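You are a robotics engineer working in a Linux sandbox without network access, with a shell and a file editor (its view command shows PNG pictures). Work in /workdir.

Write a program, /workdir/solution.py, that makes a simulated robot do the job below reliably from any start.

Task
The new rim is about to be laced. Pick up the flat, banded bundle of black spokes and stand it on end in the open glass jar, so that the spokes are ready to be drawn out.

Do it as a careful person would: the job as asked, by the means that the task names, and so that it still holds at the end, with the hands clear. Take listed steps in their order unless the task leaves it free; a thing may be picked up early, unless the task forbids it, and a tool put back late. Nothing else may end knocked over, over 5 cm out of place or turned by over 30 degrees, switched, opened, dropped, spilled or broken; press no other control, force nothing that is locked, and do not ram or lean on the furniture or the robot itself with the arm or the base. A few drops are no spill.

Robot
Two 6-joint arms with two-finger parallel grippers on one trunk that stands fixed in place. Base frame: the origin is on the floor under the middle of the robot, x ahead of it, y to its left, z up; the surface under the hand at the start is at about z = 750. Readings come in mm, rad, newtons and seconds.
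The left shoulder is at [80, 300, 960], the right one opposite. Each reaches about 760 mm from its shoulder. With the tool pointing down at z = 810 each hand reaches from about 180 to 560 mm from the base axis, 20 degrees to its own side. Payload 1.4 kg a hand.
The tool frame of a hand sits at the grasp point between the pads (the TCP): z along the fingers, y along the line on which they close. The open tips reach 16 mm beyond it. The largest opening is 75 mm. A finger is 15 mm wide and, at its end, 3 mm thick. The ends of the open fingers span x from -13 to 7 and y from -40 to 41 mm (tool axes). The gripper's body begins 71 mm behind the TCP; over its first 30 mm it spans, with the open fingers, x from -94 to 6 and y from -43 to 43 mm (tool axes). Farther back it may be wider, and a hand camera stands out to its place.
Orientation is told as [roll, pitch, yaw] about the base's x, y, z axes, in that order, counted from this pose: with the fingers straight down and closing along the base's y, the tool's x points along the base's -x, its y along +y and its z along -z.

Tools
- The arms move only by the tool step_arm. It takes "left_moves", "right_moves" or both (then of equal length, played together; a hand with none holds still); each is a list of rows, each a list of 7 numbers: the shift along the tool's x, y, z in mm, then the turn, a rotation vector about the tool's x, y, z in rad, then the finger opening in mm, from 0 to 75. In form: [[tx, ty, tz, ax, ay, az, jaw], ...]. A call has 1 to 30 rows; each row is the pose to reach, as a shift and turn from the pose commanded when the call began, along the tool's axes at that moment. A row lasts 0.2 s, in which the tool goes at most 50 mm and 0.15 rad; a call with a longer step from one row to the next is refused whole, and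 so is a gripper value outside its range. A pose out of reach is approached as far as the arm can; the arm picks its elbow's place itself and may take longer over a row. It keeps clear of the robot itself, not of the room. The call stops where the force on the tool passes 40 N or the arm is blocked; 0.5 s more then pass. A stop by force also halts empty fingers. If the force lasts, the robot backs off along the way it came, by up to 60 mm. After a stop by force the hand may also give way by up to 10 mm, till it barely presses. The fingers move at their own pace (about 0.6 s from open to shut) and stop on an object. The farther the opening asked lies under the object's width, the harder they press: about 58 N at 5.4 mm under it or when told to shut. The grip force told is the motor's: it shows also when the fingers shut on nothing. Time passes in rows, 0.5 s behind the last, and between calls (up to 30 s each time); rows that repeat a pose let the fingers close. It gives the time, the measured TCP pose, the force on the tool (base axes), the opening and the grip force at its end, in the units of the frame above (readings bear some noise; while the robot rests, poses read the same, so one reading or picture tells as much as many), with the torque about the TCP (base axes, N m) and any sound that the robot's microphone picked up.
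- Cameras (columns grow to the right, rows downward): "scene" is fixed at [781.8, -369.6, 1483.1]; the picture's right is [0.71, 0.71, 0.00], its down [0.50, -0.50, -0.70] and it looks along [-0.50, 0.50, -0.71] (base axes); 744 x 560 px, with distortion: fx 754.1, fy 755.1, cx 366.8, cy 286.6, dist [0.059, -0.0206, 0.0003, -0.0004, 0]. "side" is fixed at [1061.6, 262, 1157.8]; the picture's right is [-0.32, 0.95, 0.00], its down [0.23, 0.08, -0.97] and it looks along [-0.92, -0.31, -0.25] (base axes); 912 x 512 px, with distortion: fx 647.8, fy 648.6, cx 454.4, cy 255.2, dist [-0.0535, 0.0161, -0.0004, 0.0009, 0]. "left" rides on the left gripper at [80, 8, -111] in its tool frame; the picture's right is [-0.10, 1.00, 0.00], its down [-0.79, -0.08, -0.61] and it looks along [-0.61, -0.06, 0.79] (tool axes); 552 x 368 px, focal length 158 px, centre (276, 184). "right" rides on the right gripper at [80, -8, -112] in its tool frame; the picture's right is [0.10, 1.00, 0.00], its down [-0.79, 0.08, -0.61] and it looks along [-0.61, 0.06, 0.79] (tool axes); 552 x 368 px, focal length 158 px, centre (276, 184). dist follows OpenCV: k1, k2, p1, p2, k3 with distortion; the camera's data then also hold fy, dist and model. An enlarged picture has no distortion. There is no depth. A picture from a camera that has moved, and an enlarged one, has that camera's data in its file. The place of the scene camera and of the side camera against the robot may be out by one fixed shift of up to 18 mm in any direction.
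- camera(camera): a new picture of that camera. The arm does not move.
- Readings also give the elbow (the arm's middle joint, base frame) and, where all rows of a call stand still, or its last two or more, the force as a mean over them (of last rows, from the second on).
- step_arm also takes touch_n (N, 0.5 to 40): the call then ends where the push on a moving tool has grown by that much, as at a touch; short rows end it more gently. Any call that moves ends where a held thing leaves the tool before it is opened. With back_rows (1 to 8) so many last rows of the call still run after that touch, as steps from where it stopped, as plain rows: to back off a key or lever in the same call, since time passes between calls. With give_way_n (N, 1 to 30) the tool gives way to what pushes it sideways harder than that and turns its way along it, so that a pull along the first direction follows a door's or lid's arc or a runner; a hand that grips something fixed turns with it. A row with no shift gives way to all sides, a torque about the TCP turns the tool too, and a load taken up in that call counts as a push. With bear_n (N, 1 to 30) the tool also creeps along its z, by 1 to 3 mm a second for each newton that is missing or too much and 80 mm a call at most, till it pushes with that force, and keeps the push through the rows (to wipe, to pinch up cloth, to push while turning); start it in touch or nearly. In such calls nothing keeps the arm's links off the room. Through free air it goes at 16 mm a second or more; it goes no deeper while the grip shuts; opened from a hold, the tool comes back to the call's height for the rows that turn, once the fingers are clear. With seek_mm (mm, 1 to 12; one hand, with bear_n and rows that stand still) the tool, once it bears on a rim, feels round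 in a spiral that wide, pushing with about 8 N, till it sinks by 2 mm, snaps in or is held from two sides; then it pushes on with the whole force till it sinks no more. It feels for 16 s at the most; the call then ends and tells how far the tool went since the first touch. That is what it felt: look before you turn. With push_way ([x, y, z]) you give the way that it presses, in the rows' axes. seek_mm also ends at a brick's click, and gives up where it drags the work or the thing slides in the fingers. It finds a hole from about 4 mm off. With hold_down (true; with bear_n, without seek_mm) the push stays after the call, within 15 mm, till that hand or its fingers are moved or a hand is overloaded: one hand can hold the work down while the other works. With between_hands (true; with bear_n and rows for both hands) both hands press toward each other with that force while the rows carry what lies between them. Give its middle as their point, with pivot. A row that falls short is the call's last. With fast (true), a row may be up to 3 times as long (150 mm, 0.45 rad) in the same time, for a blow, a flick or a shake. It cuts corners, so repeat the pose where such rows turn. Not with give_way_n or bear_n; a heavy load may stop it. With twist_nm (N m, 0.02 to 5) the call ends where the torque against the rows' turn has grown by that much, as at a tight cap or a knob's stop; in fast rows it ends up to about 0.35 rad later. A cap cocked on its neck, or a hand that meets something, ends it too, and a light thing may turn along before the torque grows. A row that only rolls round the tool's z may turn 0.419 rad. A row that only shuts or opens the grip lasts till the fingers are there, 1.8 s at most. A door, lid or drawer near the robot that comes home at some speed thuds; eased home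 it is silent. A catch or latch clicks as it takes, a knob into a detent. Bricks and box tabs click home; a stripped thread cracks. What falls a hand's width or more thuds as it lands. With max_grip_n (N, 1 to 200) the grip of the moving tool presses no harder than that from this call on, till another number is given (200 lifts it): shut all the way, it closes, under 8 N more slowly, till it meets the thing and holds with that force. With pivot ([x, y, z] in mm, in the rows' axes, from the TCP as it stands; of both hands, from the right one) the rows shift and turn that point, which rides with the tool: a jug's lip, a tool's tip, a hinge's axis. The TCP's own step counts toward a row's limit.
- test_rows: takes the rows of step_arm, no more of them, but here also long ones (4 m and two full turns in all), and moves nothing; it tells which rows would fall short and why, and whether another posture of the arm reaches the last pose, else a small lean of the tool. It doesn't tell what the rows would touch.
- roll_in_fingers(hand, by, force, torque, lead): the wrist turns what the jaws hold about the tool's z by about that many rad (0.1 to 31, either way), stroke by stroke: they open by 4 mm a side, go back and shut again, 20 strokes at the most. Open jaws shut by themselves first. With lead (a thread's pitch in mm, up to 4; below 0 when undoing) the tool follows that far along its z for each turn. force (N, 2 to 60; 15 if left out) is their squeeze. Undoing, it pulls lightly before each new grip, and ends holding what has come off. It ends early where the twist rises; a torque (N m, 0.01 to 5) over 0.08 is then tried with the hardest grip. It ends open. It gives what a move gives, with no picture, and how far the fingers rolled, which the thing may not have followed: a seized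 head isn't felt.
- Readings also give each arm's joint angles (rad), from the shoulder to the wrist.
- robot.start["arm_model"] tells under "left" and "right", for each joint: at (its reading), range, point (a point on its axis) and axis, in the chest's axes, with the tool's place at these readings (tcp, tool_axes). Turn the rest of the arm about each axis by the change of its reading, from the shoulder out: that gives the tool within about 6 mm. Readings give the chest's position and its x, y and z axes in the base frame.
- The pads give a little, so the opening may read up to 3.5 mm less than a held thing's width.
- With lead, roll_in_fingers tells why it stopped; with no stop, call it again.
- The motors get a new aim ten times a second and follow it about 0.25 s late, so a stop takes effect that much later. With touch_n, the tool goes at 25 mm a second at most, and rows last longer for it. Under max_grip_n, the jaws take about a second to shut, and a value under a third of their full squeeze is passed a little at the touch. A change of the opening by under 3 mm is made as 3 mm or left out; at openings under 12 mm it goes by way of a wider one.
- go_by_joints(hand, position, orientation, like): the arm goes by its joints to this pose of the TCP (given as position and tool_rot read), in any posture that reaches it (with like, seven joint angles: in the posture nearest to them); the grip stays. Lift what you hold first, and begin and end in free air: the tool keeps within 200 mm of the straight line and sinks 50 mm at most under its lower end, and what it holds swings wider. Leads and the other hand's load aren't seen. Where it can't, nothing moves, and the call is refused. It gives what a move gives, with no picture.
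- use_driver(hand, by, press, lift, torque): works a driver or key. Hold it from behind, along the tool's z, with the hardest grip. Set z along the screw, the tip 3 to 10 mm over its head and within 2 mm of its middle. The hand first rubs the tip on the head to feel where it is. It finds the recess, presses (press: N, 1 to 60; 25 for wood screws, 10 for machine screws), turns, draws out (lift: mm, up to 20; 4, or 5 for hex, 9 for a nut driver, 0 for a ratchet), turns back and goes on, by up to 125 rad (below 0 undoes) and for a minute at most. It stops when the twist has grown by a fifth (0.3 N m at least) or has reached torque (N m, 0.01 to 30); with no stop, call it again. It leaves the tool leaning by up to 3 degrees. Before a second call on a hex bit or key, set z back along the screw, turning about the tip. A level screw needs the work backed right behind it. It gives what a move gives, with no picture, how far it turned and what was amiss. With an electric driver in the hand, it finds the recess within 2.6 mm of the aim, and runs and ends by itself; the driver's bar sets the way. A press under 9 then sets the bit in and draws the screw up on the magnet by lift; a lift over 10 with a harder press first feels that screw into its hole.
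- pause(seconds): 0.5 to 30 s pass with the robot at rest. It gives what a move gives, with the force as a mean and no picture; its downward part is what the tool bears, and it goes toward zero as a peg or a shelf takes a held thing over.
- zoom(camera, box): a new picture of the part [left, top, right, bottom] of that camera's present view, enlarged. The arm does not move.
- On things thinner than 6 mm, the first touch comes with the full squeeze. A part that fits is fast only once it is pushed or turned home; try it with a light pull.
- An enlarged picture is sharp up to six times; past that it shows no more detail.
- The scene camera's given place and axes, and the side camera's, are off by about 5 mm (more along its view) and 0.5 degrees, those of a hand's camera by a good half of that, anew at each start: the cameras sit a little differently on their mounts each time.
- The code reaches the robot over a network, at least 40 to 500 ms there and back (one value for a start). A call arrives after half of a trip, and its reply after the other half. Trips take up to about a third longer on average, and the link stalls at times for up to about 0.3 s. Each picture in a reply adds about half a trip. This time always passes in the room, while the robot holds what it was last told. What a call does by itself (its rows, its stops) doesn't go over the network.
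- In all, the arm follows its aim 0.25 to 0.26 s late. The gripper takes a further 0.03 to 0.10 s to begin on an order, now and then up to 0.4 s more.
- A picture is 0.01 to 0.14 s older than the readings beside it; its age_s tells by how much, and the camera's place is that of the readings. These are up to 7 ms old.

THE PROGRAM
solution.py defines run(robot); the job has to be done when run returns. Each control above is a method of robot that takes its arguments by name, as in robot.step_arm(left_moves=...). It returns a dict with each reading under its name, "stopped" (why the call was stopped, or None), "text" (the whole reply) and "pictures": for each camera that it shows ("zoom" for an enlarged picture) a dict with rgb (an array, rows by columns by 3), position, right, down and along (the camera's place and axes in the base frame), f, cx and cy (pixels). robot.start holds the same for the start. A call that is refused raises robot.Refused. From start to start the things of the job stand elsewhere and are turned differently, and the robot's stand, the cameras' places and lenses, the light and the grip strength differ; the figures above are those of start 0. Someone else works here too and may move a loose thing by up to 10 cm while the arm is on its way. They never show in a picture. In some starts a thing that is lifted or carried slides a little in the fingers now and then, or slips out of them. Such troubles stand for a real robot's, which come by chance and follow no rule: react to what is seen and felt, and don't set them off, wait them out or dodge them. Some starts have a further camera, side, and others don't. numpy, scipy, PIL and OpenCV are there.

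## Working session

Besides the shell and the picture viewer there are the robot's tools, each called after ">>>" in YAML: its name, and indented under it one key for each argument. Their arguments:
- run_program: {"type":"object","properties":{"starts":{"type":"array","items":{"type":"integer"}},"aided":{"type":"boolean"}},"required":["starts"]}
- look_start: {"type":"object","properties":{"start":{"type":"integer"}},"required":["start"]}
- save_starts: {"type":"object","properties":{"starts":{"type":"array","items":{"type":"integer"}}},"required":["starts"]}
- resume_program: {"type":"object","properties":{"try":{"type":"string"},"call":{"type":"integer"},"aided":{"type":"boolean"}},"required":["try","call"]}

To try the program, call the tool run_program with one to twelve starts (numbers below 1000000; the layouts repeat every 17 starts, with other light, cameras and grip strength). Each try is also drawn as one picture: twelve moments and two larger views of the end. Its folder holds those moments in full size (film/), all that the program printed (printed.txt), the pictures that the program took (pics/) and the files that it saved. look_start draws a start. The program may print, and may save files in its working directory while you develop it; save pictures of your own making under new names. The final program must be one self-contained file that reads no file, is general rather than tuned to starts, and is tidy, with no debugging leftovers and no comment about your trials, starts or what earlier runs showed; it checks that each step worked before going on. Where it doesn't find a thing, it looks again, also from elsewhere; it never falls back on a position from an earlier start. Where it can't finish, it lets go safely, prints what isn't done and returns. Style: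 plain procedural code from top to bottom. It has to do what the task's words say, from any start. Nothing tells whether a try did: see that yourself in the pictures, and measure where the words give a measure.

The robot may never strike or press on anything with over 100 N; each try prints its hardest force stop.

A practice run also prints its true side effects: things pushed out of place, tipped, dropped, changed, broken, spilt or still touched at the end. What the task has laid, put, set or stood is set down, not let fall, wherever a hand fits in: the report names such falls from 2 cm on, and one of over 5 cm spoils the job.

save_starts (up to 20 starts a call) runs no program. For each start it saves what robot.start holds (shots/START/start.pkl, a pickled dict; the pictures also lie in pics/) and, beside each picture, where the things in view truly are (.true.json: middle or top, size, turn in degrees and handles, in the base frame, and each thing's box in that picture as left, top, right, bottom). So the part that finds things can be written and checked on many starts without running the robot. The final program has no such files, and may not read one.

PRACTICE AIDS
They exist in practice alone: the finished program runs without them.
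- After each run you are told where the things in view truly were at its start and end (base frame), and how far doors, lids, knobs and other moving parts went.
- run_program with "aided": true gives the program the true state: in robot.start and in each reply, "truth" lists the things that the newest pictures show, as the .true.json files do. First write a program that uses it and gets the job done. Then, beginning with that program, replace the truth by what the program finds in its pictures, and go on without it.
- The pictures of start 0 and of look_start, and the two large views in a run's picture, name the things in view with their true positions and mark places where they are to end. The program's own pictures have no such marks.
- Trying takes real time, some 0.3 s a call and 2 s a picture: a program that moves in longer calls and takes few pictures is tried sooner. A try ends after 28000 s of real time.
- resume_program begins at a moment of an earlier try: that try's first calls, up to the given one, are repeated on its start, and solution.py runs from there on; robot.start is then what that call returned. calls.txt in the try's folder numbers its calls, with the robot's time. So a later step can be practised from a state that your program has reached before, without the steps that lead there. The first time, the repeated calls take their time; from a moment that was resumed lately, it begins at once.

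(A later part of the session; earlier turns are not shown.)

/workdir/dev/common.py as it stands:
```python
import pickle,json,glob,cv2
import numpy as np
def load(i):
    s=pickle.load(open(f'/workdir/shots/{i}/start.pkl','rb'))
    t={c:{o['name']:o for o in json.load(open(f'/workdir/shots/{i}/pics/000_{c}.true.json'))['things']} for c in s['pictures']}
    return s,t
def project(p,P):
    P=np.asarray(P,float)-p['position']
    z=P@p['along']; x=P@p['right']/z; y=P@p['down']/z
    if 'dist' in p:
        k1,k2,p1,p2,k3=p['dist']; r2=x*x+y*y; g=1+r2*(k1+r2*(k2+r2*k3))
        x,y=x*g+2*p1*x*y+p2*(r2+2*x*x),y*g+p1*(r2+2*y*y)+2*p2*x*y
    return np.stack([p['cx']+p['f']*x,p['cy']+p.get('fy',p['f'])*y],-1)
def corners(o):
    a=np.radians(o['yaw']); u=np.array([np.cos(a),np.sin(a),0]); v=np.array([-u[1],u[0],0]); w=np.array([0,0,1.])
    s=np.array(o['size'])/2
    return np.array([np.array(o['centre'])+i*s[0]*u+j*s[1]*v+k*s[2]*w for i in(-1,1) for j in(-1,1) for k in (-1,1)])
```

View /tmp/a.png

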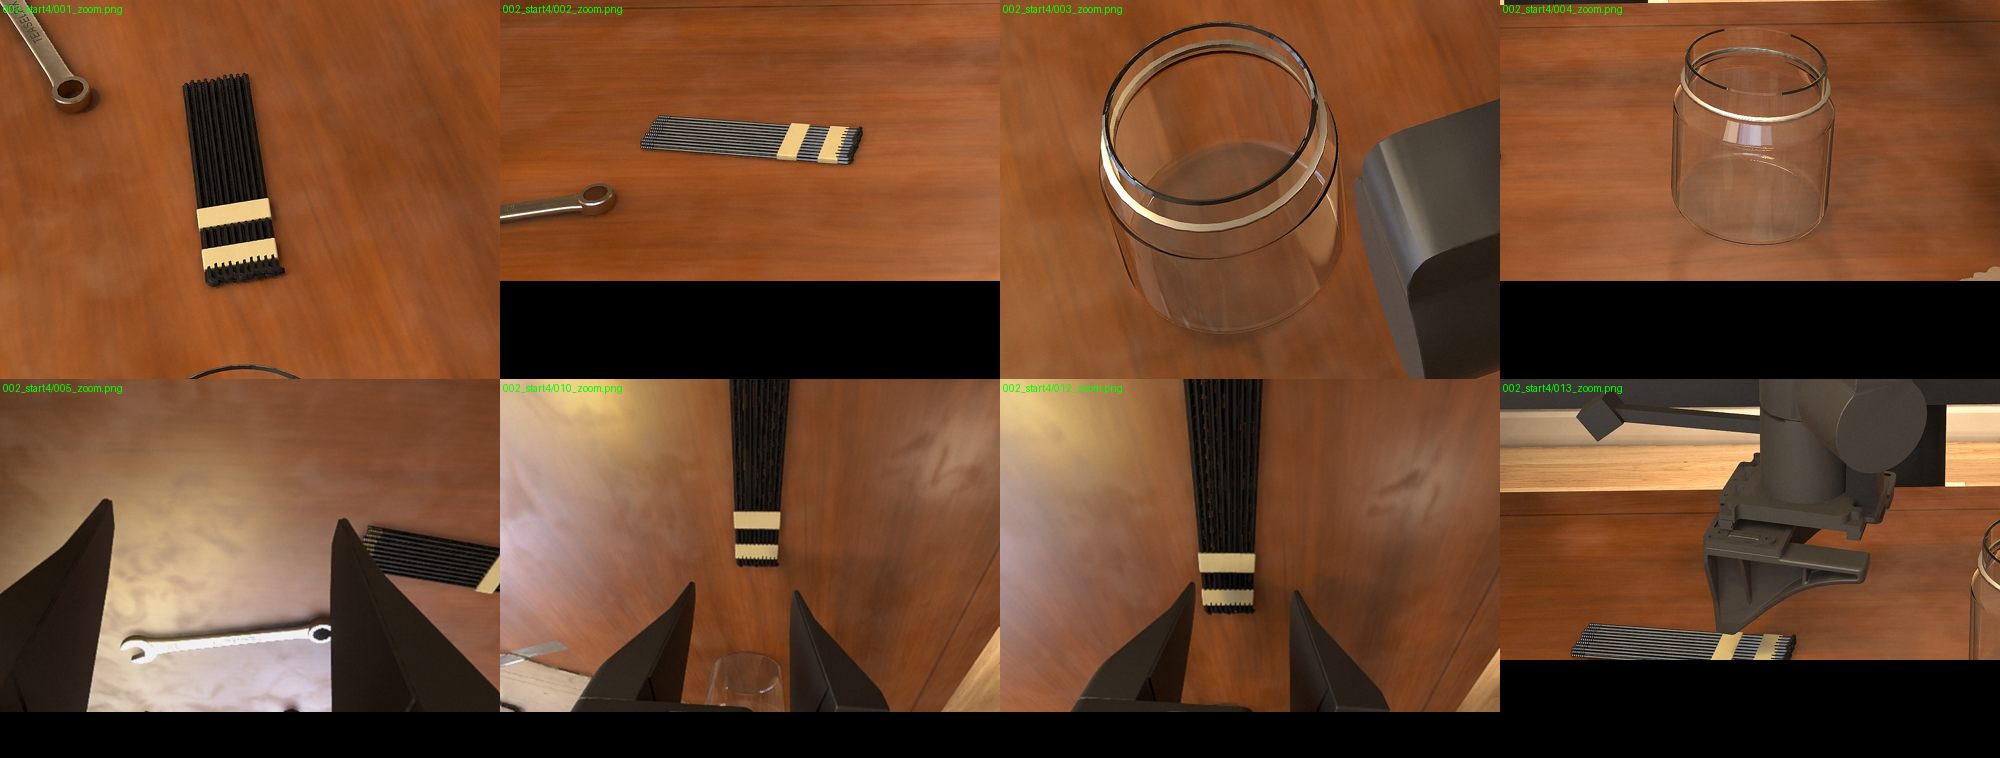

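View /workdir/runs/002_start4/pics/013_zoom.png

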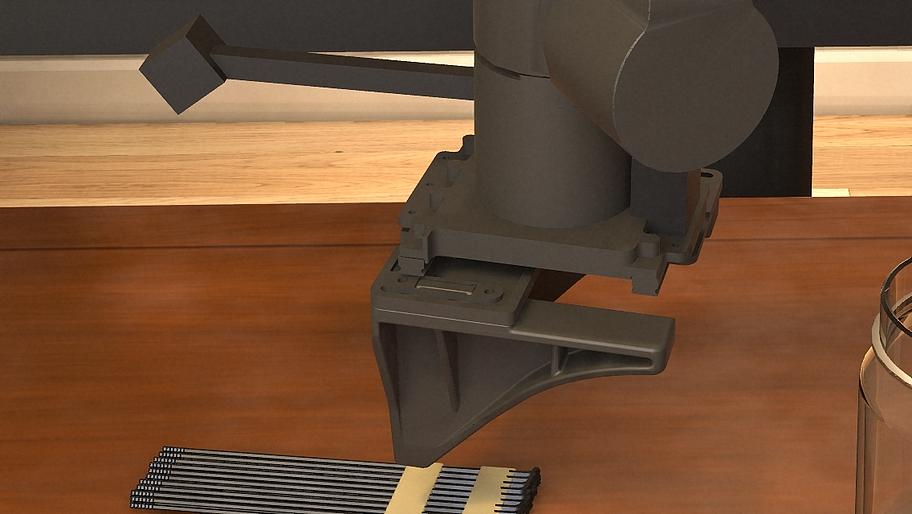

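View /workdir/runs/002_start4/pics/004_zoom.png

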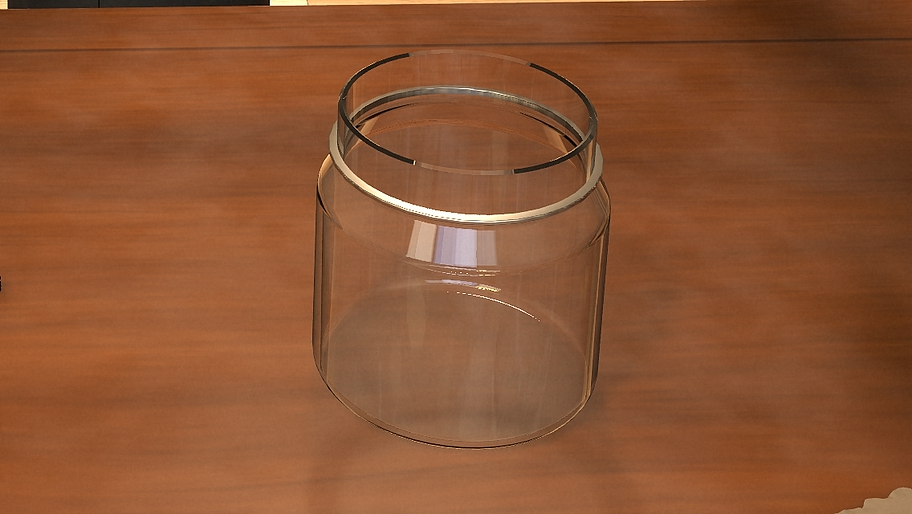

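View /workdir/runs/002_start4/film.png

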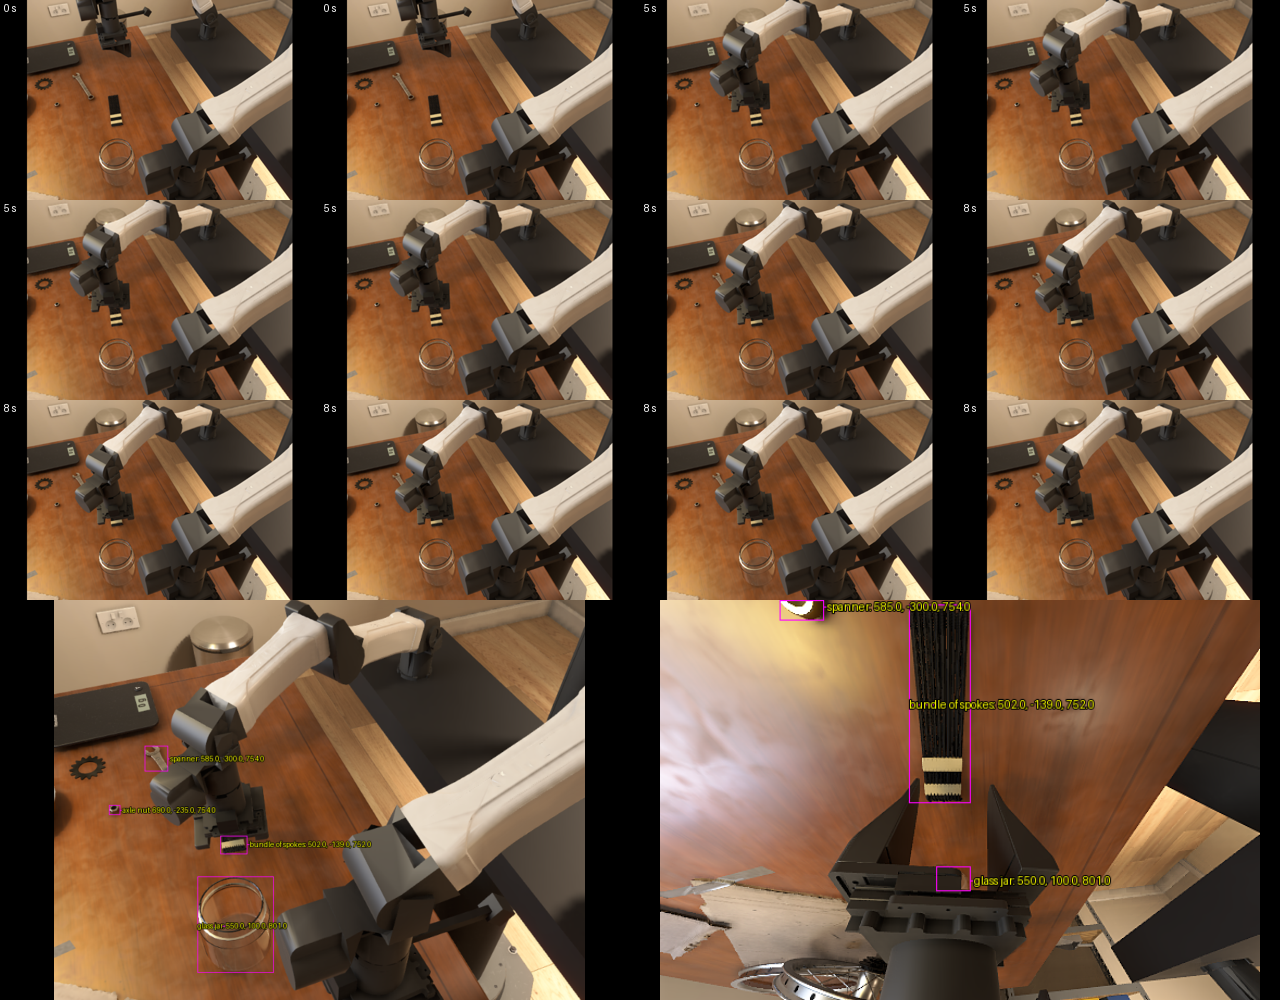

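```bash
cd /workdir/dev; cat > e2.py <<'E'
from common import *
L=pickle.load(open('../runs/002_start4/log.pkl','rb'))
Z=[x['pictures']['zoom'] for t,x in L if t=='zoom']
a=np.radians(81); u=np.array([np.cos(a),np.sin(a),0]); v=np.array([-u[1],u[0],0]); c=np.array([502,-139,753.])
outs=[]
for p in (Z[0],Z[1],Z[5]):
    S=8
    U,V=np.meshgrid(np.arange(-100*S,100*S)/S,np.arange(-35*S,35*S)/S)
    q=project(p,c+U[...,None]*u+V[...,None]*v).astype(np.float32)
    im=cv2.remap(p['rgb'],q[...,0],q[...,1],cv2.INTER_CUBIC)
    im=(255*(im/255.)**0.7).astype(np.uint8)
    for k in range(-100,100,10):
        cv2.line(im,((k+100)*S,0),((k+100)*S,15),(0,255,0)); cv2.putText(im,str(k),((k+100)*S,28),0,.4,(0,255,0))
    for k in range(-30,35,10):
        cv2.line(im,(0,(k+35)*S),(15,(k+35)*S),(0,255,0)); cv2.putText(im,str(k),(18,(k+35)*S),0,.4,(0,255,0))
    outs.append(im)
cv2.imwrite('/tmp/a.png',np.vstack(outs)[...,::-1])
print([o for o in L[0][1]['truth'] if 'box' in o])
E
python3 e2.py
```

```text
[]
```

View /tmp/a.png

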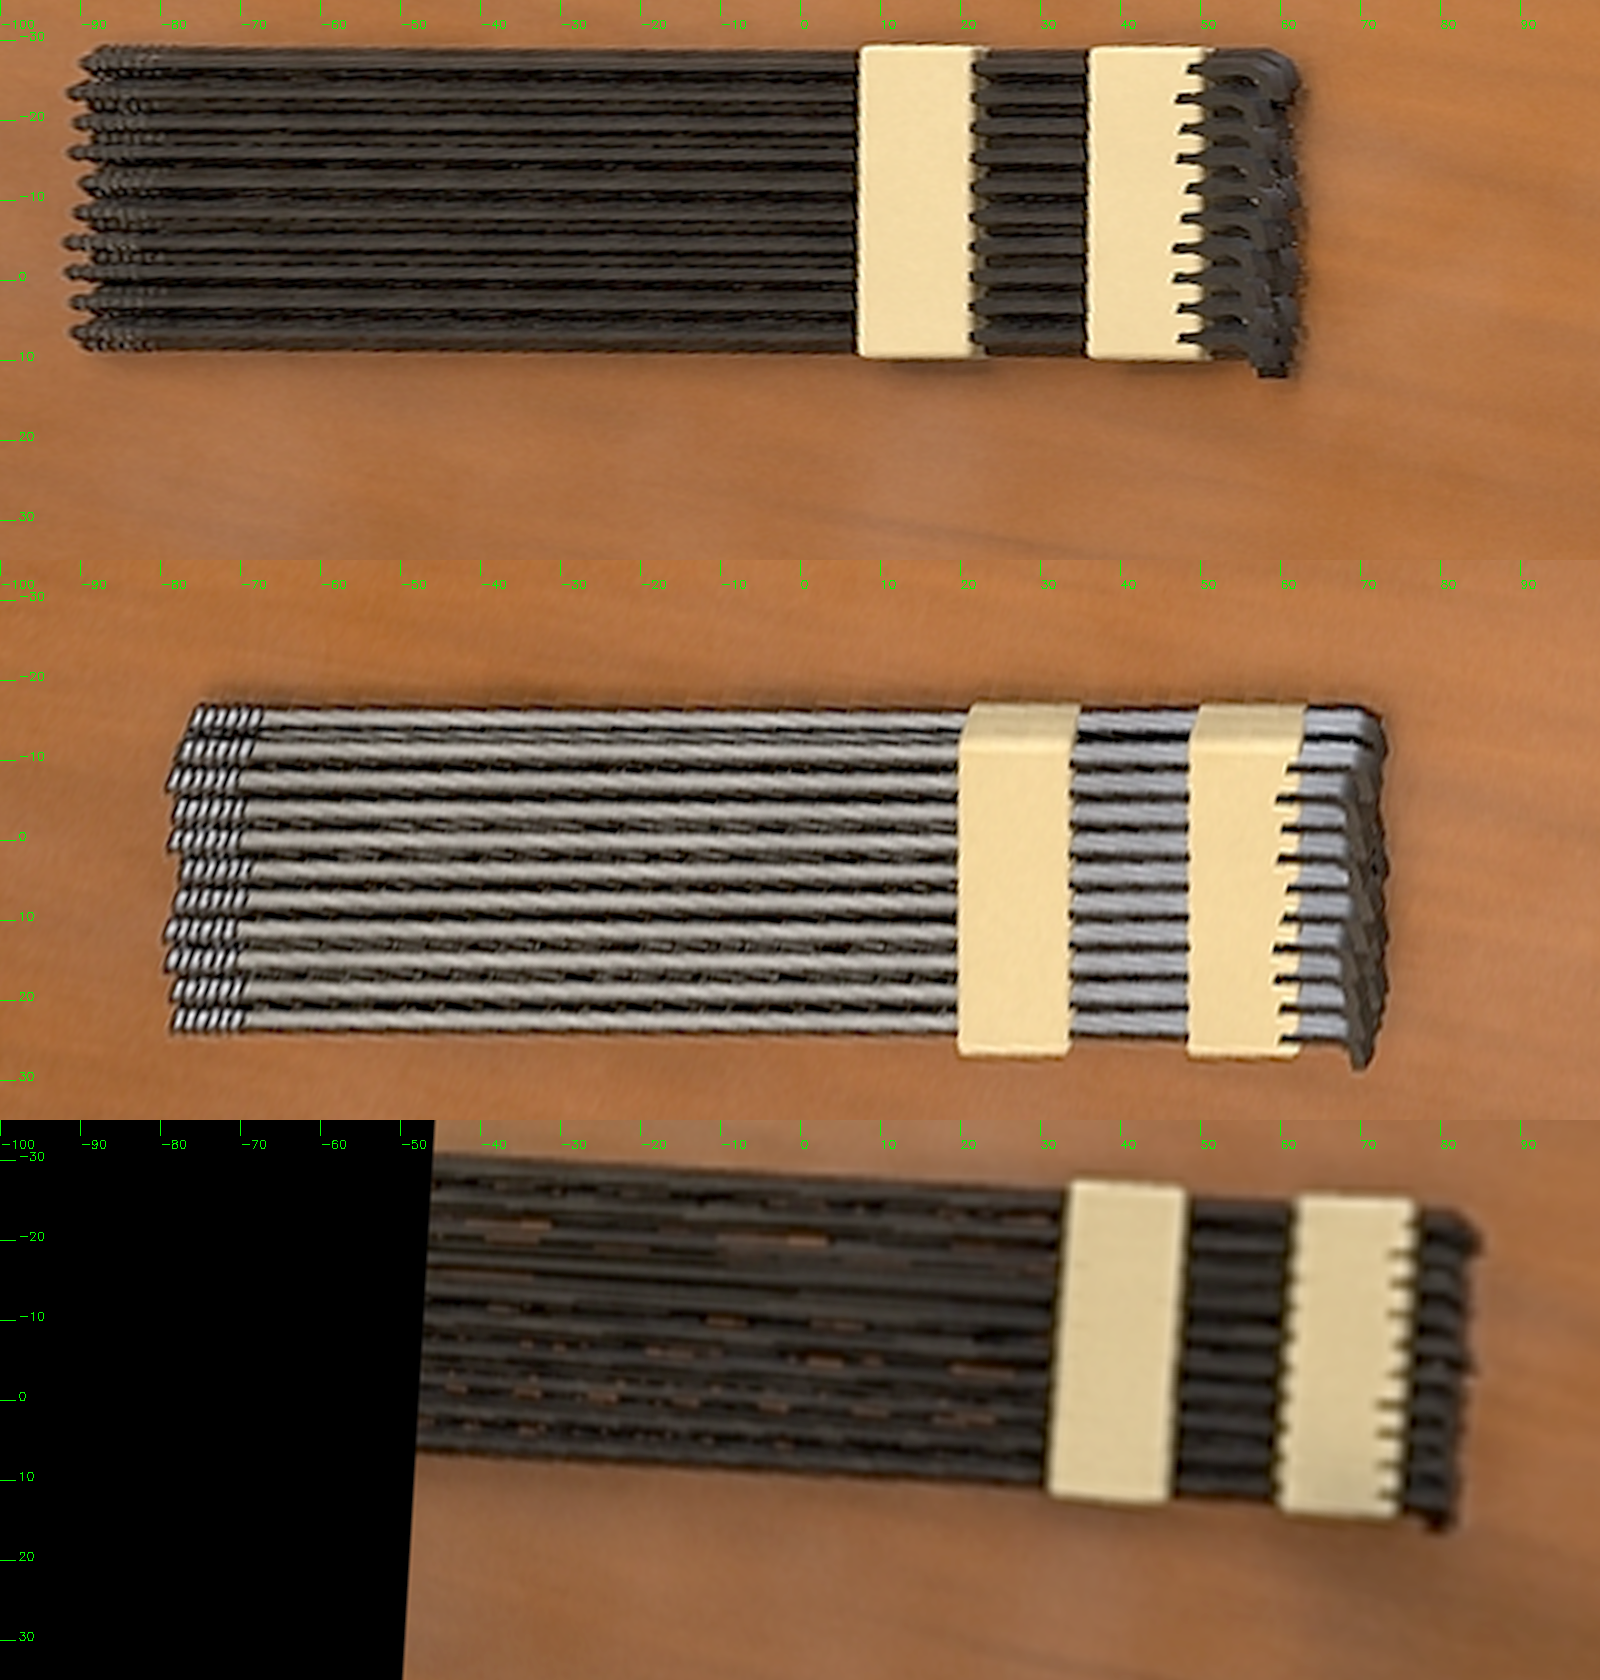

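```bash
cd /workdir; cat > dev/kin.py <<'E'
import numpy as np
from scipy.spatial.transform import Rotation as Rot
R0=np.diag([-1.,1,-1]); UP=np.array([0,0,1.])
BASE={'left':np.array([60,300,960.]),'right':np.array([60,-300,960.])}
L1,L2,L3,L4,E,CR=264.,252.3,74.,166.4,43.8,0.2402
LO=np.array([-2.5,-1.53,0.24,-1.536,-1.536,-2.059]); HI=np.array([2.5,2.059,3.05,1.536,1.536,2.059])
def pose(r,h): return np.array(r[h+'_position']), Rot.from_euler('xyz',r[h+'_tool_rot']).as_matrix()@R0
def ik(h,p,R):
    x,y,z=R.T
    W=p-E*x-L4*z-BASE[h]
    az=np.arctan2(W[1],W[0]); er=np.array([np.cos(az),np.sin(az),0]); n=np.cross(UP,er)
    phi=np.arctan2(z@er,z[2])%(2*np.pi)
    a5=-np.cos(phi)*er+np.sin(phi)*UP
    roll=np.arctan2(np.cross(a5,-x)@z,-a5@x)
    r=W@er-L3*np.sin(phi)-20; hh=W[2]-L3*np.cos(phi)
    c=(r*r+hh*hh-L1**2-L2**2)/(2*L1*L2)
    if abs(c)>1: return None
    el=np.arccos(c); q2=np.arctan2(r,hh)-np.arctan2(L2*np.sin(el),L1+L2*np.cos(el))
    return np.array([az,q2,el+CR,phi-q2-el-CR,np.arcsin(z@n),roll])
def margin(h,p,R):
    q=ik(h,p,R)
    return -1 if q is None else min((q-LO).min(),(HI-q).min())
def grasp_R(yaw,a):
    return Rot.from_euler('z',yaw).as_matrix()@Rot.from_euler('y',a).as_matrix()@R0
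E
cat > dev/e3.py <<'E'
from common import *
from kin import *
L=pickle.load(open('../runs/002_start4/log.pkl','rb'))
for t,x in L:
    if t=='move':
        for h in('left','right'): print(np.round(ik(h,*pose(x,h)),3),x[h+'_joint angles'])
print(grasp_R(0,0.3))
for i in range(17):
    s,t=load(i); b=t['scene']['bundle of spokes']; j=t['scene']['glass jar']
    yaw=np.radians(b['yaw']); u=np.array([np.cos(yaw),np.sin(yaw),0]); out=''
    for h in BASE:
        out+=' | '+h
        for a in (0,10,20):
            R=grasp_R(yaw,np.radians(a)); p=np.array(b['centre'])+58*u-14*R[:,2]
            m=min(margin(h,p,R),margin(h,p+40*UP,R))
            d=np.array(j['centre'])-BASE[h]; R2=grasp_R(np.arctan2(d[1],d[0]),np.radians(a-90)); pj=np.array([*j['centre'][:2],757+132])-14*R2[:,2]
            m2=min(margin(h,pj,R2),margin(h,pj+120*UP,R2))
            out+=f' {m:5.2f}/{m2:5.2f}'
    print(i,b['yaw'],out)
E
cd dev; python3 e3.py; cd ..
cat dev/kin.py > solution.py; cat >> solution.py <<'E'
def run(robot):
    h='right'
    R=grasp_R(0.5,0.15); p=np.array([420,-170,830.])
    def show(tag,r):
        pm,Rm=pose(r,h)
        print(tag,round(r['clock'],1),r['stopped'],'dp',np.round(pm-p,1),'dr',np.round(np.degrees(Rot.from_matrix(Rm@R.T).as_rotvec()),1),'dq',np.round(np.degrees(ik(h,pm,Rm)-ik(h,p,R)),1),'F',r[h+'_contact_force'])
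    r=robot.go_by_joints(hand=h,position=list(p),orientation=list(Rot.from_matrix(R@R0).as_euler('xyz')))
    show('go',r)
    def mv(d,w=(0,0,0),n=1,hold=0,**k):
        nonlocal p,R
        d=np.array(d,float); w=np.array(w,float)
        rows=[list(map(float,np.r_[R.T@d*min(i,n)/n,R.T@w*min(i,n)/n,60])) for i in range(1,n+hold+1)]
        r=robot.step_arm(right_moves=rows,**k); p=p+d; R=Rot.from_rotvec(w).as_matrix()@R
        show(f'{d} {w}',r); return r
    show('pause',robot.pause(seconds=1))
    for ax in np.eye(3):
        for s in (3,3,3,3,-3,-3,-3,-3,-20,20): mv(ax*s)
    for ax in np.eye(3):
        for s in (.02,.02,.02,-.02,-.02,-.02): mv([0,0,0],ax*s)
    mv([0,0,-30],n=3)
    r=mv([0,0,-50],n=20,touch_n=6); print(r['text'])
    r=mv([0,0,0],n=3)
    r=mv([0,0,30],n=3)
    r=mv([0,0,-30],n=10,touch_n=10); print(r['text'])
    r=mv([0,0,0],n=5,bear_n=8); print(r['text'])
    r=mv([0,0,30],n=3)
E
```

```text
[0.005 0.465 1.626 1.048 0.007 0.005] [-0.005, 0.466, 0.0, 1.627, 1.047, 1.578, -0.005]
[ 0.505  1.233  0.398  1.489 -0.003 -0.856] [0.504, 1.239, 0.0, 0.387, 1.494, 1.573, -0.857]
[0.005 0.465 1.626 1.048 0.007 0.005] [-0.005, 0.466, 0.0, 1.627, 1.047, 1.578, -0.005]
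[ 0.505  1.255  0.349  1.483 -0.    -0.873] [0.504, 1.264, 0.0, 0.332, 1.492, 1.571, -0.873]
[0.005 0.464 1.628 1.047 0.007 0.005] [-0.005, 0.466, 0.0, 1.627, 1.047, 1.578, -0.005]
[ 0.514  1.276  0.535  1.387 -0.    -0.903] [0.513, 1.276, 0.0, 0.534, 1.388, 1.571, -0.902]
[[-0.95533649  0.         -0.29552021]
 [ 0.          1.          0.        ]
 [ 0.29552021  0.         -0.95533649]]
0 80.0  | left  0.24/ 0.18  0.31/ 0.53  0.37/ 0.89 | right -1.00/ 0.21 -1.00/ 0.55 -1.00/ 0.91
1 -55.0  | left -1.00/-0.12 -1.00/ 0.31 -1.00/ 0.55 | right  0.18/ 0.25 -1.00/ 0.59 -1.00/ 0.94
2 119.0  | left -0.70/ 0.28 -0.68/ 0.62 -0.67/ 0.97 | right  0.51/ 0.43  0.43/ 0.75  0.34/ 1.10
3 -99.0  | left -1.00/-0.24 -1.00/ 0.24 -1.00/ 0.40 | right  0.00/ 0.09  0.09/ 0.46  0.18/ 0.83
4 81.0  | left -1.00/ 0.10 -1.00/ 0.47 -1.00/ 0.84 | right  0.12/ 0.39 -1.00/ 0.72 -1.00/ 1.06
5 89.0  | left -0.20/ 0.23 -0.16/ 0.57 -0.13/ 0.93 | right  0.53/ 0.52  0.32/ 0.84  0.05/ 0.92
6 -175.0  | left -1.00/ 0.16  0.03/ 0.51  0.07/ 0.88 | right -0.67/ 0.31 -0.64/ 0.64 -0.61/ 0.99
7 -117.0  | left -1.00/-0.02 -1.00/ 0.38 -1.00/ 0.68 | right -0.44/ 0.58 -0.39/ 0.90 -0.36/ 0.75
8 112.0  | left -0.43/ 0.17 -0.39/ 0.52 -0.35/ 0.88 | right  0.24/ 0.43 -1.00/ 0.76 -1.00/ 1.10
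9 120.0  | left -0.82/ 0.11 -0.81/ 0.48 -0.80/ 0.85 | right  0.64/ 0.25  0.62/ 0.59  0.56/ 0.94
10 -5.0  | left -1.00/ 0.01 -1.00/ 0.40 -1.00/ 0.73 | right -1.00/ 0.41 -1.00/ 0.73 -1.00/ 1.08
11 -163.0  | left  0.15/ 0.38  0.21/ 0.70  0.25/ 1.05 | right -0.82/ 0.36 -0.80/ 0.69 -0.79/ 1.03
12 55.0  | left -1.00/-0.20 -1.00/ 0.26 -1.00/ 0.45 | right -1.00/ 0.36 -1.00/ 0.69 -1.00/ 1.03
13 43.0  | left  0.28/ 0.10  0.18/ 0.47 -1.00/ 0.84 | right  0.27/ 0.39 -1.00/ 0.72 -1.00/ 1.06
14 32.0  | left -1.00/ 0.37 -1.00/ 0.69 -1.00/ 1.04 | right -1.00/ 0.67 -1.00/ 0.85 -1.00/ 0.49
15 70.0  | left -1.00/ 0.42 -1.00/ 0.74 -1.00/ 1.09 | right -1.00/ 0.57 -1.00/ 0.88 -1.00/ 0.79
16 -96.0  | left -1.00/-0.17 -1.00/ 0.28 -1.00/ 0.48 | right  0.09/ 0.39  0.16/ 0.72  0.21/ 1.06
```

>>> run_program:
  starts: [2]

```text
start 2: the program ran to its end; ended at 64 s after 57 calls; force stops 0; side effects: none; picture: runs/003_start2/film.png
truly, at the start (base frame, mm): bundle of spokes middle [455.0, -70.0, 752.0], turned 119.0 degrees; glass jar middle [600.0, 50.0, 801.0], turned -90.0 degrees; spoke nipple middle [658.0, 324.0, 870.0], turned 27.0 degrees; spoke nipple middle [663.0, 290.0, 876.0], turned 37.0 degrees; spoke nipple middle [661.0, 359.0, 863.0], turned 42.0 degrees; spanner middle [635.0, -350.0, 754.0], turned -78.0 degrees; spoke nipple middle [675.0, 256.0, 878.0], turned 32.0 degrees; spoke nipple middle [672.0, 392.0, 853.0], turned 23.0 degrees; spoke nipple middle [694.0, 226.0, 878.0], turned 31.0 degrees; spoke 3 anticlockwise of the valve hole middle [721.0, 308.0, 842.0], turned to -0.0 degrees (shut 0.0, open 25.0); spoke 5 anticlockwise of the valve hole middle [724.0, 292.0, 842.0], turned to 0.0 degrees (shut 0.0, open 25.0); spoke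 4 anticlockwise of the valve hole middle [728.0, 318.0, 867.0], turned to -0.0 degrees (shut 0.0, open 25.0); spoke 2 anticlockwise of the valve hole middle [727.0, 333.0, 862.0], turned to -0.0 degrees (shut 0.0, open 25.0); spoke nipple middle [718.0, 200.0, 875.0], turned 34.0 degrees; spoke 1 anticlockwise of the valve hole middle [733.0, 369.0, 825.0], turned to -0.0 degrees (shut 0.0, open 25.0); spoke 27 anticlockwise of the valve hole middle [743.0, 382.0, 822.0], turned to -0.0 degrees (shut 0.0, open 25.0)
truly, at the end (base frame, mm): bundle of spokes middle [455.0, -70.0, 752.0], turned 119.0 degrees; glass jar middle [600.0, 50.0, 801.0], turned -90.0 degrees; spoke nipple middle [658.0, 324.0, 870.0], turned 27.0 degrees; spoke nipple middle [663.0, 290.0, 876.0], turned 37.0 degrees; spoke nipple middle [661.0, 359.0, 863.0], turned 42.0 degrees; spoke nipple middle [675.0, 256.0, 878.0], turned 32.0 degrees; spanner middle [635.0, -350.0, 754.0], turned -78.0 degrees; spoke nipple middle [672.0, 392.0, 853.0], turned 23.0 degrees; spoke nipple middle [694.0, 226.0, 878.0], turned 31.0 degrees; spoke 3 anticlockwise of the valve hole middle [721.0, 308.0, 842.0], turned to -0.0 degrees (shut 0.0, open 25.0); spoke 5 anticlockwise of the valve hole middle [724.0, 292.0, 842.0], turned to 0.0 degrees (shut 0.0, open 25.0); spoke 4 anticlockwise of the valve hole middle [728.0, 318.0, 867.0], turned to -0.0 degrees (shut 0.0, open 25.0); spoke 2 anticlockwise of the valve hole middle [727.0, 333.0, 862.0], turned to -0.0 degrees (shut 0.0, open 25.0); spoke nipple middle [718.0, 200.0, 875.0], turned 34.0 degrees; axle nut middle [740.0, -285.0, 754.0], turned -90.0 degrees; spoke 1 anticlockwise of the valve hole middle [733.0, 369.0, 825.0], turned to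 -0.0 degrees (shut 0.0, open 25.0)
truly, parts that move: spoke 3 anticlockwise of the valve hole turns from 0 (shut) to 25 (open) degrees: -0 at the start, -0 to -0 on the way, -0 at the end; spoke 5 anticlockwise of the valve hole turns from 0 (shut) to 25 (open) degrees: 0 at the start, 0 to 0 on the way, 0 at the end; spoke 4 anticlockwise of the valve hole turns from 0 (shut) to 25 (open) degrees: -0 at the start, -0 to -0 on the way, -0 at the end; spoke 2 anticlockwise of the valve hole turns from 0 (shut) to 25 (open) degrees: -0 at the start, -0 to -0 on the way, -0 at the end; spoke 1 anticlockwise of the valve hole turns from 0 (shut) to 25 (open) degrees: -0 at the start, -0 to -0 on the way, -0 at the end; spoke 27 anticlockwise of the valve hole turns from 0 (shut) to 25 (open) degrees: -0 at the start, -0 to -0 on the way, -0 at the end
]
chest axes: [[1.0, 0.0, 0.0], [0.0, 1.0, 0.0], [0.0, 0.0, 1.0]]
stopped in row 4 (right hand): the force on the tool changed by as much as was asked; the commanded pose now lies on the row's line, as far along as the tool got
[0. 0. 0.] [0. 0. 0.] 56.8 None dp [-0.9 -0.3 50.4] dr [-0.1  0.1  0.3] dq [ 0.1 -5.5 -2.   7.6 -0.  -0.2] F [-0.7, -1.3, -1.2]
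[ 0.  0. 30.] [0. 0. 0.] 58.2 None dp [-3.  -1.5 44.1] dr [-0.4  1.   0.2] dq [ 0.  -3.7 -3.4  8.2 -0.1 -0.2] F [-0.2, -0.2, -1.8]
[  0.   0. -30.] [0. 0. 0.] 61.0 None dp [ 2.3  1.5 57.1] dr [ 0.3 -0.8  0.2] dq [ 0.1 -6.2 -2.6  8.  -0.  -0.1] F [2.0, 0.4, 1.2]
clock: 61.0
left_position: [397.7, 303.3, 885.8]
left_tool_rot: [0.007, -0.003, 0.0]
left_contact_force: [-0.4, -0.2, 0.2]
left_ft_torque: [-0.02, -0.01, 0.02]
left_finger_gap: 75.0
left_gripper_force: 0.0
left_joint angles: [-0.005, 0.464, 0.0, 1.625, 1.047, 1.578, -0.005]
left_elbow: [198.1, 300.8, 1196.0]
right_position: [422.3, -168.5, 807.1]
right_tool_rot: [-0.002, 0.136, 0.504]
right_contact_force: [2.0, 0.4, 1.2]
right_ft_torque: [0.0, 0.04, 0.05]
right_finger_gap: 60.1
right_gripper_force: 0.0
right_joint angles: [0.372, 0.885, 0.0, 1.283, 1.108, 1.59, -0.131]
right_elbow: [269.0, -218.0, 1127.0]
right joints allow a turn about the tool's z of: [2.269, -1.92]
chest position: [0.1, -0.1, 960.0]
chest axes: [[1.0, 0.0, 0.0], [0.0, 1.0, 0.0], [0.0, 0.0, 1.0]]
[0. 0. 0.] [0. 0. 0.] 62.8 None dp [ 0.3  0.4 40.8] dr [ 0.3 -0.8  0.2] dq [ 0.1 -5.2 -0.5  4.9 -0.  -0.1] F [-0.3, 0.6, 1.9]
clock: 62.8
left_position: [397.7, 303.4, 885.8]
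left_tool_rot: [0.007, -0.003, 0.0]
left_contact_force: [-0.4, 0.3, -0.1]
left_mean force: [0.18, 0.03, 0.17]
left_ft_torque: [-0.03, 0.02, -0.04]
left_finger_gap: 75.0
left_gripper_force: 0.1
left_joint angles: [-0.005, 0.464, 0.0, 1.625, 1.047, 1.578, -0.005]
left_elbow: [198.1, 300.8, 1196.0]
right_position: [420.3, -169.6, 790.8]
right_tool_rot: [-0.002, 0.136, 0.503]
right_contact_force: [-0.3, 0.6, 1.9]
right_mean force: [-0.03, 0.09, 2.54]
right_ft_torque: [0.01, -0.01, 0.0]
right_finger_gap: 60.1
right_gripper_force: 0.1
right_joint angles: [0.37, 0.902, 0.0, 1.319, 1.054, 1.59, -0.131]
right_elbow: [272.0, -218.1, 1124.1]
right joints allow a turn about the tool's z of: [2.269, -1.92]
chest position: [0.1, -0.1, 960.0]
chest axes: [[1.0, 0.0, 0.0], [0.0, 1.0, 0.0], [0.0, 0.0, 1.0]]
[ 0.  0. 30.] [0. 0. 0.] 64.2 None dp [-5.7 -2.5 28.2] dr [-0.3  0.9  0.2] dq [-0.  -3.2 -0.6  4.7 -0.  -0.2] F [5.0, 2.1, -2.8]
```

```bash
cd /workdir; grep -E "dp|stopped" runs/003_start2/printed.txt | cut -c1-190
```

```text
go 1.2 None dp [-0.1  3.2  0. ] dr [ 0.5 -0.6 -0.1] dq [ 0.3 -0.6  0.8 -1.   0.3  0.3] F [-6.2, -1.9, -0.1]
pause 3.0 None dp [-0.7  2.3  0.3] dr [ 0.5 -0.5 -0.2] dq [ 0.2 -0.7  1.  -0.9  0.4  0.3] F [-4.2, -1.6, -0.2]
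[3. 0. 0.] [0. 0. 0.] 4.5 None dp [-0.1  2.2  2.5] dr [ 0.5 -0.6 -0.3] dq [ 0.1 -0.9  0.7 -0.6  0.3  0.3] F [-5.2, -0.9, 0.3]
[3. 0. 0.] [0. 0. 0.] 5.5 None dp [-0.7  2.   3. ] dr [ 0.5 -0.5 -0.3] dq [ 0.1 -0.9  0.8 -0.5  0.3  0.4] F [-8.8, -2.7, 0.0]
[3. 0. 0.] [0. 0. 0.] 6.5 None dp [-0.7  2.2  2.3] dr [ 0.5 -0.5 -0.4] dq [ 0.1 -0.9  0.8 -0.6  0.3  0.5] F [-4.9, -1.8, 0.7]
[3. 0. 0.] [0. 0. 0.] 7.5 None dp [-0.7  2.2  2.5] dr [ 0.6 -0.6 -0.4] dq [ 0.1 -1.   1.  -0.8  0.4  0.4] F [-5.8, -1.9, 0.5]
[-3. -0. -0.] [0. 0. 0.] 8.5 None dp [0.8 1.8 1.4] dr [ 0.4 -0.3 -0.4] dq [ 0.  -0.3  0.  -0.2  0.3  0.3] F [6.2, 2.4, -0.4]
[-3. -0. -0.] [0. 0. 0.] 9.5 None dp [-1.5  0.2 -3.5] dr [ 0.1  0.6 -0.3] dq [-0.1  0.6 -0.   0.   0.4  0.2] F [3.9, 1.6, 0.3]
[-3. -0. -0.] [0. 0. 0.] 10.5 None dp [-1.4 -0.2 -5. ] dr [-0.   0.9 -0.2] dq [-0.1  1.  -0.3  0.2  0.3  0.1] F [6.2, 2.0, -1.1]
[-3. -0. -0.] [0. 0. 0.] 11.6 None dp [-1.5 -1.1 -5.3] dr [ 0.   0.8 -0.2] dq [-0.2  0.8  0.1 -0.1  0.3 -0. ] F [6.1, 2.3, -0.5]
[-20.  -0.  -0.] [0. 0. 0.] 12.8 None dp [-0.9 -1.6 -4.9] dr [-0.1  0.7  0. ] dq [-0.2  0.8 -0.  -0.1  0.1 -0.2] F [-3.2, -1.8, -0.4]
[20.  0.  0.] [0. 0. 0.] 13.8 None dp [0.1 3.1 2.6] dr [ 0.5 -0.6  0. ] dq [ 0.3 -0.7  0.5 -0.5  0.2  0.2] F [-8.8, -2.2, 0.0]
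[0. 3. 0.] [0. 0. 0.] 14.9 None dp [0.6 1.9 2.2] dr [ 0.4 -0.5  0.1] dq [ 0.2 -0.5  0.2 -0.3  0.1  0. ] F [-8.8, -3.4, 0.3]
[0. 3. 0.] [0. 0. 0.] 15.9 None dp [ 1.  -0.6  2.6] dr [ 0.3 -0.4  0. ] dq [-0.2 -0.6  0.3 -0.2  0.1 -0.2] F [-10.0, -3.4, -0.1]
[0. 3. 0.] [0. 0. 0.] 16.9 None dp [ 1.  -0.5  2.3] dr [ 0.3 -0.4  0. ] dq [-0.2 -0.5  0.3 -0.2  0.1 -0.2] F [-9.6, -3.7, 0.1]
[0. 3. 0.] [0. 0. 0.] 17.9 None dp [ 0.5 -0.6  2.7] dr [ 0.2 -0.5  0.1] dq [-0.1 -0.7  0.5 -0.3  0.  -0.2] F [-6.4, -2.5, -0.5]
[-0. -3. -0.] [0. 0. 0.] 18.9 None dp [0.9 0.9 2.5] dr [ 0.2 -0.5 -0.1] dq [ 0.  -0.5  0.1 -0.1  0.1  0.1] F [-7.5, -3.0, 0.8]
[-0. -3. -0.] [0. 0. 0.] 19.9 None dp [1.5 2.6 2.8] dr [ 0.2 -0.5 -0.1] dq [ 0.2 -0.2 -0.5  0.2  0.1  0.3] F [1.3, 1.1, 0.7]
[-0. -3. -0.] [0. 0. 0.] 20.9 None dp [-0.6  2.7  0.8] dr [ 0.1  0.1 -0.2] dq [ 0.3  0.1 -0.3  0.3  0.2  0.4] F [7.5, 2.7, 0.9]
[-0. -3. -0.] [0. 0. 0.] 21.9 None dp [-1.5  1.5 -1.7] dr [-0.   0.4 -0.1] dq [ 0.2  0.4 -0.2  0.2  0.2  0.3] F [1.2, 1.5, -0.3]
[ -0. -20.  -0.] [0. 0. 0.] 22.9 None dp [-2.5  1.8 -4.7] dr [-0.1  1.1 -0.3] dq [ 0.2  1.1 -0.5  0.5  0.3  0.5] F [5.6, 3.0, -1.3]
[ 0. 20.  0.] [0. 0. 0.] 24.0 None dp [ 0.3 -0.8  2.1] dr [ 0.1 -0.4 -0. ] dq [-0.1 -0.6  0.5 -0.3 -0.1 -0. ] F [-5.9, -2.7, 0.4]
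[0. 0. 3.] [0. 0. 0.] 25.0 None dp [-0.2 -0.9  0.3] dr [ 0.1 -0.2  0.1] dq [-0.1 -0.3  0.5 -0.3 -0.  -0.2] F [-3.3, -1.1, 0.3]
[0. 0. 3.] [0. 0. 0.] 26.0 None dp [ 0.2 -0.6 -0.3] dr [ 0.1 -0.1  0.1] dq [-0.1 -0.1  0.2 -0.2 -0.  -0.1] F [-7.8, -3.9, 0.0]
[0. 0. 3.] [0. 0. 0.] 27.1 None dp [-0.1 -0.9 -1.4] dr [-0.1  0.1  0.1] dq [-0.1  0.1  0.2 -0.2 -0.  -0.1] F [-7.4, -3.3, -0.1]
[0. 0. 3.] [0. 0. 0.] 28.1 None dp [-0.7 -1.5 -2.2] dr [-0.1  0.2  0.1] dq [-0.1  0.   0.5 -0.4 -0.1 -0.2] F [-6.8, -2.3, -0.8]
[-0. -0. -3.] [0. 0. 0.] 29.1 None dp [-0.2 -0.6  0.5] dr [-0.1  0.1  0.1] dq [-0.  -0.  -0.1  0.2 -0.  -0.1] F [-1.9, -1.1, -0.1]
[-0. -0. -3.] [0. 0. 0.] 30.1 None dp [ 1.4 -0.2  3. ] dr [ 0.1 -0.3 -0.1] dq [-0.1 -0.2 -0.4  0.3  0.  -0.1] F [0.5, 0.0, 1.2]
[-0. -0. -3.] [0. 0. 0.] 31.1 None dp [ 1.3 -0.1  3.4] dr [ 0.1 -0.4 -0. ] dq [-0.1 -0.4 -0.2  0.2 -0.1 -0. ] F [1.3, -0.9, 1.8]
[-0. -0. -3.] [0. 0. 0.] 32.1 None dp [2.1 0.2 5.2] dr [ 0.2 -0.6 -0. ] dq [-0.1 -0.5 -0.5  0.4 -0.  -0. ] F [0.6, 0.3, 1.1]
[ -0.  -0. -20.] [0. 0. 0.] 33.2 None dp [2.5 0.6 5.2] dr [ 0.2 -0.7 -0. ] dq [-0.  -0.6 -0.4  0.3 -0.   0. ] F [-0.2, -0.4, 1.4]
[ 0.  0. 20.] [0. 0. 0.] 34.1 None dp [-3.7 -2.  -7.5] dr [-0.4  1.2  0. ] dq [-0.1  0.9  0.6 -0.2  0.  -0.1] F [1.7, 0.1, -2.3]
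[0. 0. 0.] [0.02 0.   0.  ] 35.2 None dp [-2.1 -0.6 -5.5] dr [-0.5  0.8 -0.2] dq [ 0.1  0.9 -0.   0.1 -0.2  0.3] F [3.6, 2.1, -1.2]
[0. 0. 0.] [0.02 0.   0.  ] 36.1 None dp [-1.7  0.7 -4.1] dr [-0.6  0.5 -0.3] dq [ 0.3  0.7 -0.1  0.  -0.3  0.6] F [6.5, 2.8, -1.6]
[0. 0. 0.] [0.02 0.   0.  ] 37.2 None dp [-1.   0.4 -4.6] dr [-0.7  0.6  0.1] dq [ 0.3  1.  -0.5  0.3 -0.4  0.2] F [6.9, 3.6, -1.4]
[0. 0. 0.] [-0.02 -0.   -0.  ] 38.2 None dp [-1.4  1.  -4.7] dr [0.  0.5 0.3] dq [ 0.2  0.6  0.2 -0.3  0.2 -0.2] F [2.7, 0.8, 0.3]
[0. 0. 0.] [-0.02 -0.   -0.  ] 39.2 None dp [-2.2 -0.9 -3.5] dr [0.1 0.5 0. ] dq [-0.1  0.1  0.7 -0.4  0.3 -0.2] F [-1.4, -0.8, -0.4]
[0. 0. 0.] [-0.02 -0.   -0.  ] 40.2 None dp [-0.4 -0.6  0.6] dr [ 0.2 -0.1  0. ] dq [-0.1 -0.4  0.5 -0.2  0.2 -0.2] F [-2.8, -1.9, 1.9]
[0. 0. 0.] [0.   0.02 0.  ] 41.2 None dp [ 0.4 -0.5  2.8] dr [ 0.2 -0.7 -0. ] dq [-0.1 -1.   0.9 -0.6 -0.1 -0. ] F [-8.2, -3.9, 0.3]
[0. 0. 0.] [0.   0.02 0.  ] 42.2 None dp [ 0.2 -0.6  2.3] dr [ 0.2 -0.7 -0.1] dq [-0.1 -1.   1.  -0.7 -0.1  0.1] F [-6.6, -2.5, 0.2]
[0. 0. 0.] [0.   0.02 0.  ] 43.2 None dp [0.9 0.  2.4] dr [-0.  -0.7 -0.2] dq [ 0.  -0.7  0.5 -0.4 -0.2  0.2] F [-5.2, -2.2, 0.2]
[0. 0. 0.] [-0.   -0.02 -0.  ] 44.2 None dp [-0.6 -0.7 -3.1] dr [-0.2  0.5 -0.1] dq [-0.1  0.6 -0.2  0.1  0.   0.1] F [-2.1, -1.2, 0.1]
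[0. 0. 0.] [-0.   -0.02 -0.  ] 45.2 None dp [-1.2 -1.6 -4.7] dr [-0.2  0.8 -0.2] dq [-0.2  0.9 -0.2  0.2  0.1 -0. ] F [8.8, 4.5, -2.3]
[0. 0. 0.] [-0.   -0.02 -0.  ] 46.3 None dp [-1.2 -1.1 -4.2] dr [-0.   1.1 -0. ] dq [-0.2  1.1 -0.6  0.6  0.3 -0.2] F [5.8, 2.0, -0.3]
[0. 0. 0.] [0.   0.   0.02] 47.3 None dp [-1.3 -0.8 -5.3] dr [ 0.1  0.8 -0.7] dq [-0.3  0.9 -0.1 -0.   0.5  0.3] F [5.1, 1.7, -1.6]
[0. 0. 0.] [0.   0.   0.02] 48.4 None dp [-1.3 -0.7 -5.4] dr [-0.1  0.9 -0.5] dq [-0.2  1.  -0.3  0.1  0.3  0.3] F [-2.1, -0.9, 0.1]
[0. 0. 0.] [0.   0.   0.02] 49.4 None dp [-0.9 -1.1 -5.1] dr [-0.1  0.9 -0.8] dq [-0.3  1.1 -0.4  0.3  0.3  0.4] F [4.9, 0.7, -0.5]
[0. 0. 0.] [-0.   -0.   -0.02] 50.4 None dp [-1.1 -0.9 -5.1] dr [-0.2  0.8 -0.1] dq [-0.1  1.  -0.3  0.2  0.1 -0. ] F [2.9, 1.3, -1.4]
[0. 0. 0.] [-0.   -0.   -0.02] 51.5 None dp [-1.5 -0.9 -4.9] dr [-0.3  0.8  0.3] dq [-0.   0.8 -0.1  0.1  0.  -0.3] F [3.7, 2.2, -1.2]
[0. 0. 0.] [-0.   -0.   -0.02] 52.5 None dp [-1.2 -1.1 -4.8] dr [-0.3  0.6  0.3] dq [-0.   0.7  0.1 -0.2 -0.1 -0.3] F [0.3, 1.1, -3.1]
[  0.   0. -30.] [0. 0. 0.] 53.9 None dp [2.3 0.6 6.1] dr [ 0.3 -0.6  0.3] dq [-0.  -0.7 -0.3  0.4  0.  -0.4] F [0.1, -0.2, 1.3]
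[  0.   0. -50.] [0. 0. 0.] 55.4 stopped in row 4 (right hand): the force on the tool changed by as much as was asked; the commanded pose now lies on the row's line, as far along as the tool
stopped in row 4 (right hand): the force on the tool changed by as much as was asked; the commanded pose now lies on the row's line, as far along as the tool got
[0. 0. 0.] [0. 0. 0.] 56.8 None dp [-0.9 -0.3 50.4] dr [-0.1  0.1  0.3] dq [ 0.1 -5.5 -2.   7.6 -0.  -0.2] F [-0.7, -1.3, -1.2]
[ 0.  0. 30.] [0. 0. 0.] 58.2 None dp [-3.  -1.5 44.1] dr [-0.4  1.   0.2] dq [ 0.  -3.7 -3.4  8.2 -0.1 -0.2] F [-0.2, -0.2, -1.8]
[  0.   0. -30.] [0. 0. 0.] 61.0 None dp [ 2.3  1.5 57.1] dr [ 0.3 -0.8  0.2] dq [ 0.1 -6.2 -2.6  8.  -0.  -0.1] F [2.0, 0.4, 1.2]
[0. 0. 0.] [0. 0. 0.] 62.8 None dp [ 0.3  0.4 40.8] dr [ 0.3 -0.8  0.2] dq [ 0.1 -5.2 -0.5  4.9 -0.  -0.1] F [-0.3, 0.6, 1.9]
[ 0.  0. 30.] [0. 0. 0.] 64.2 None dp [-5.7 -2.5 28.2] dr [-0.3  0.9  0.2] dq [-0.  -3.2 -0.6  4.7 -0.  -0.2] F [5.0, 2.1, -2.8]
```

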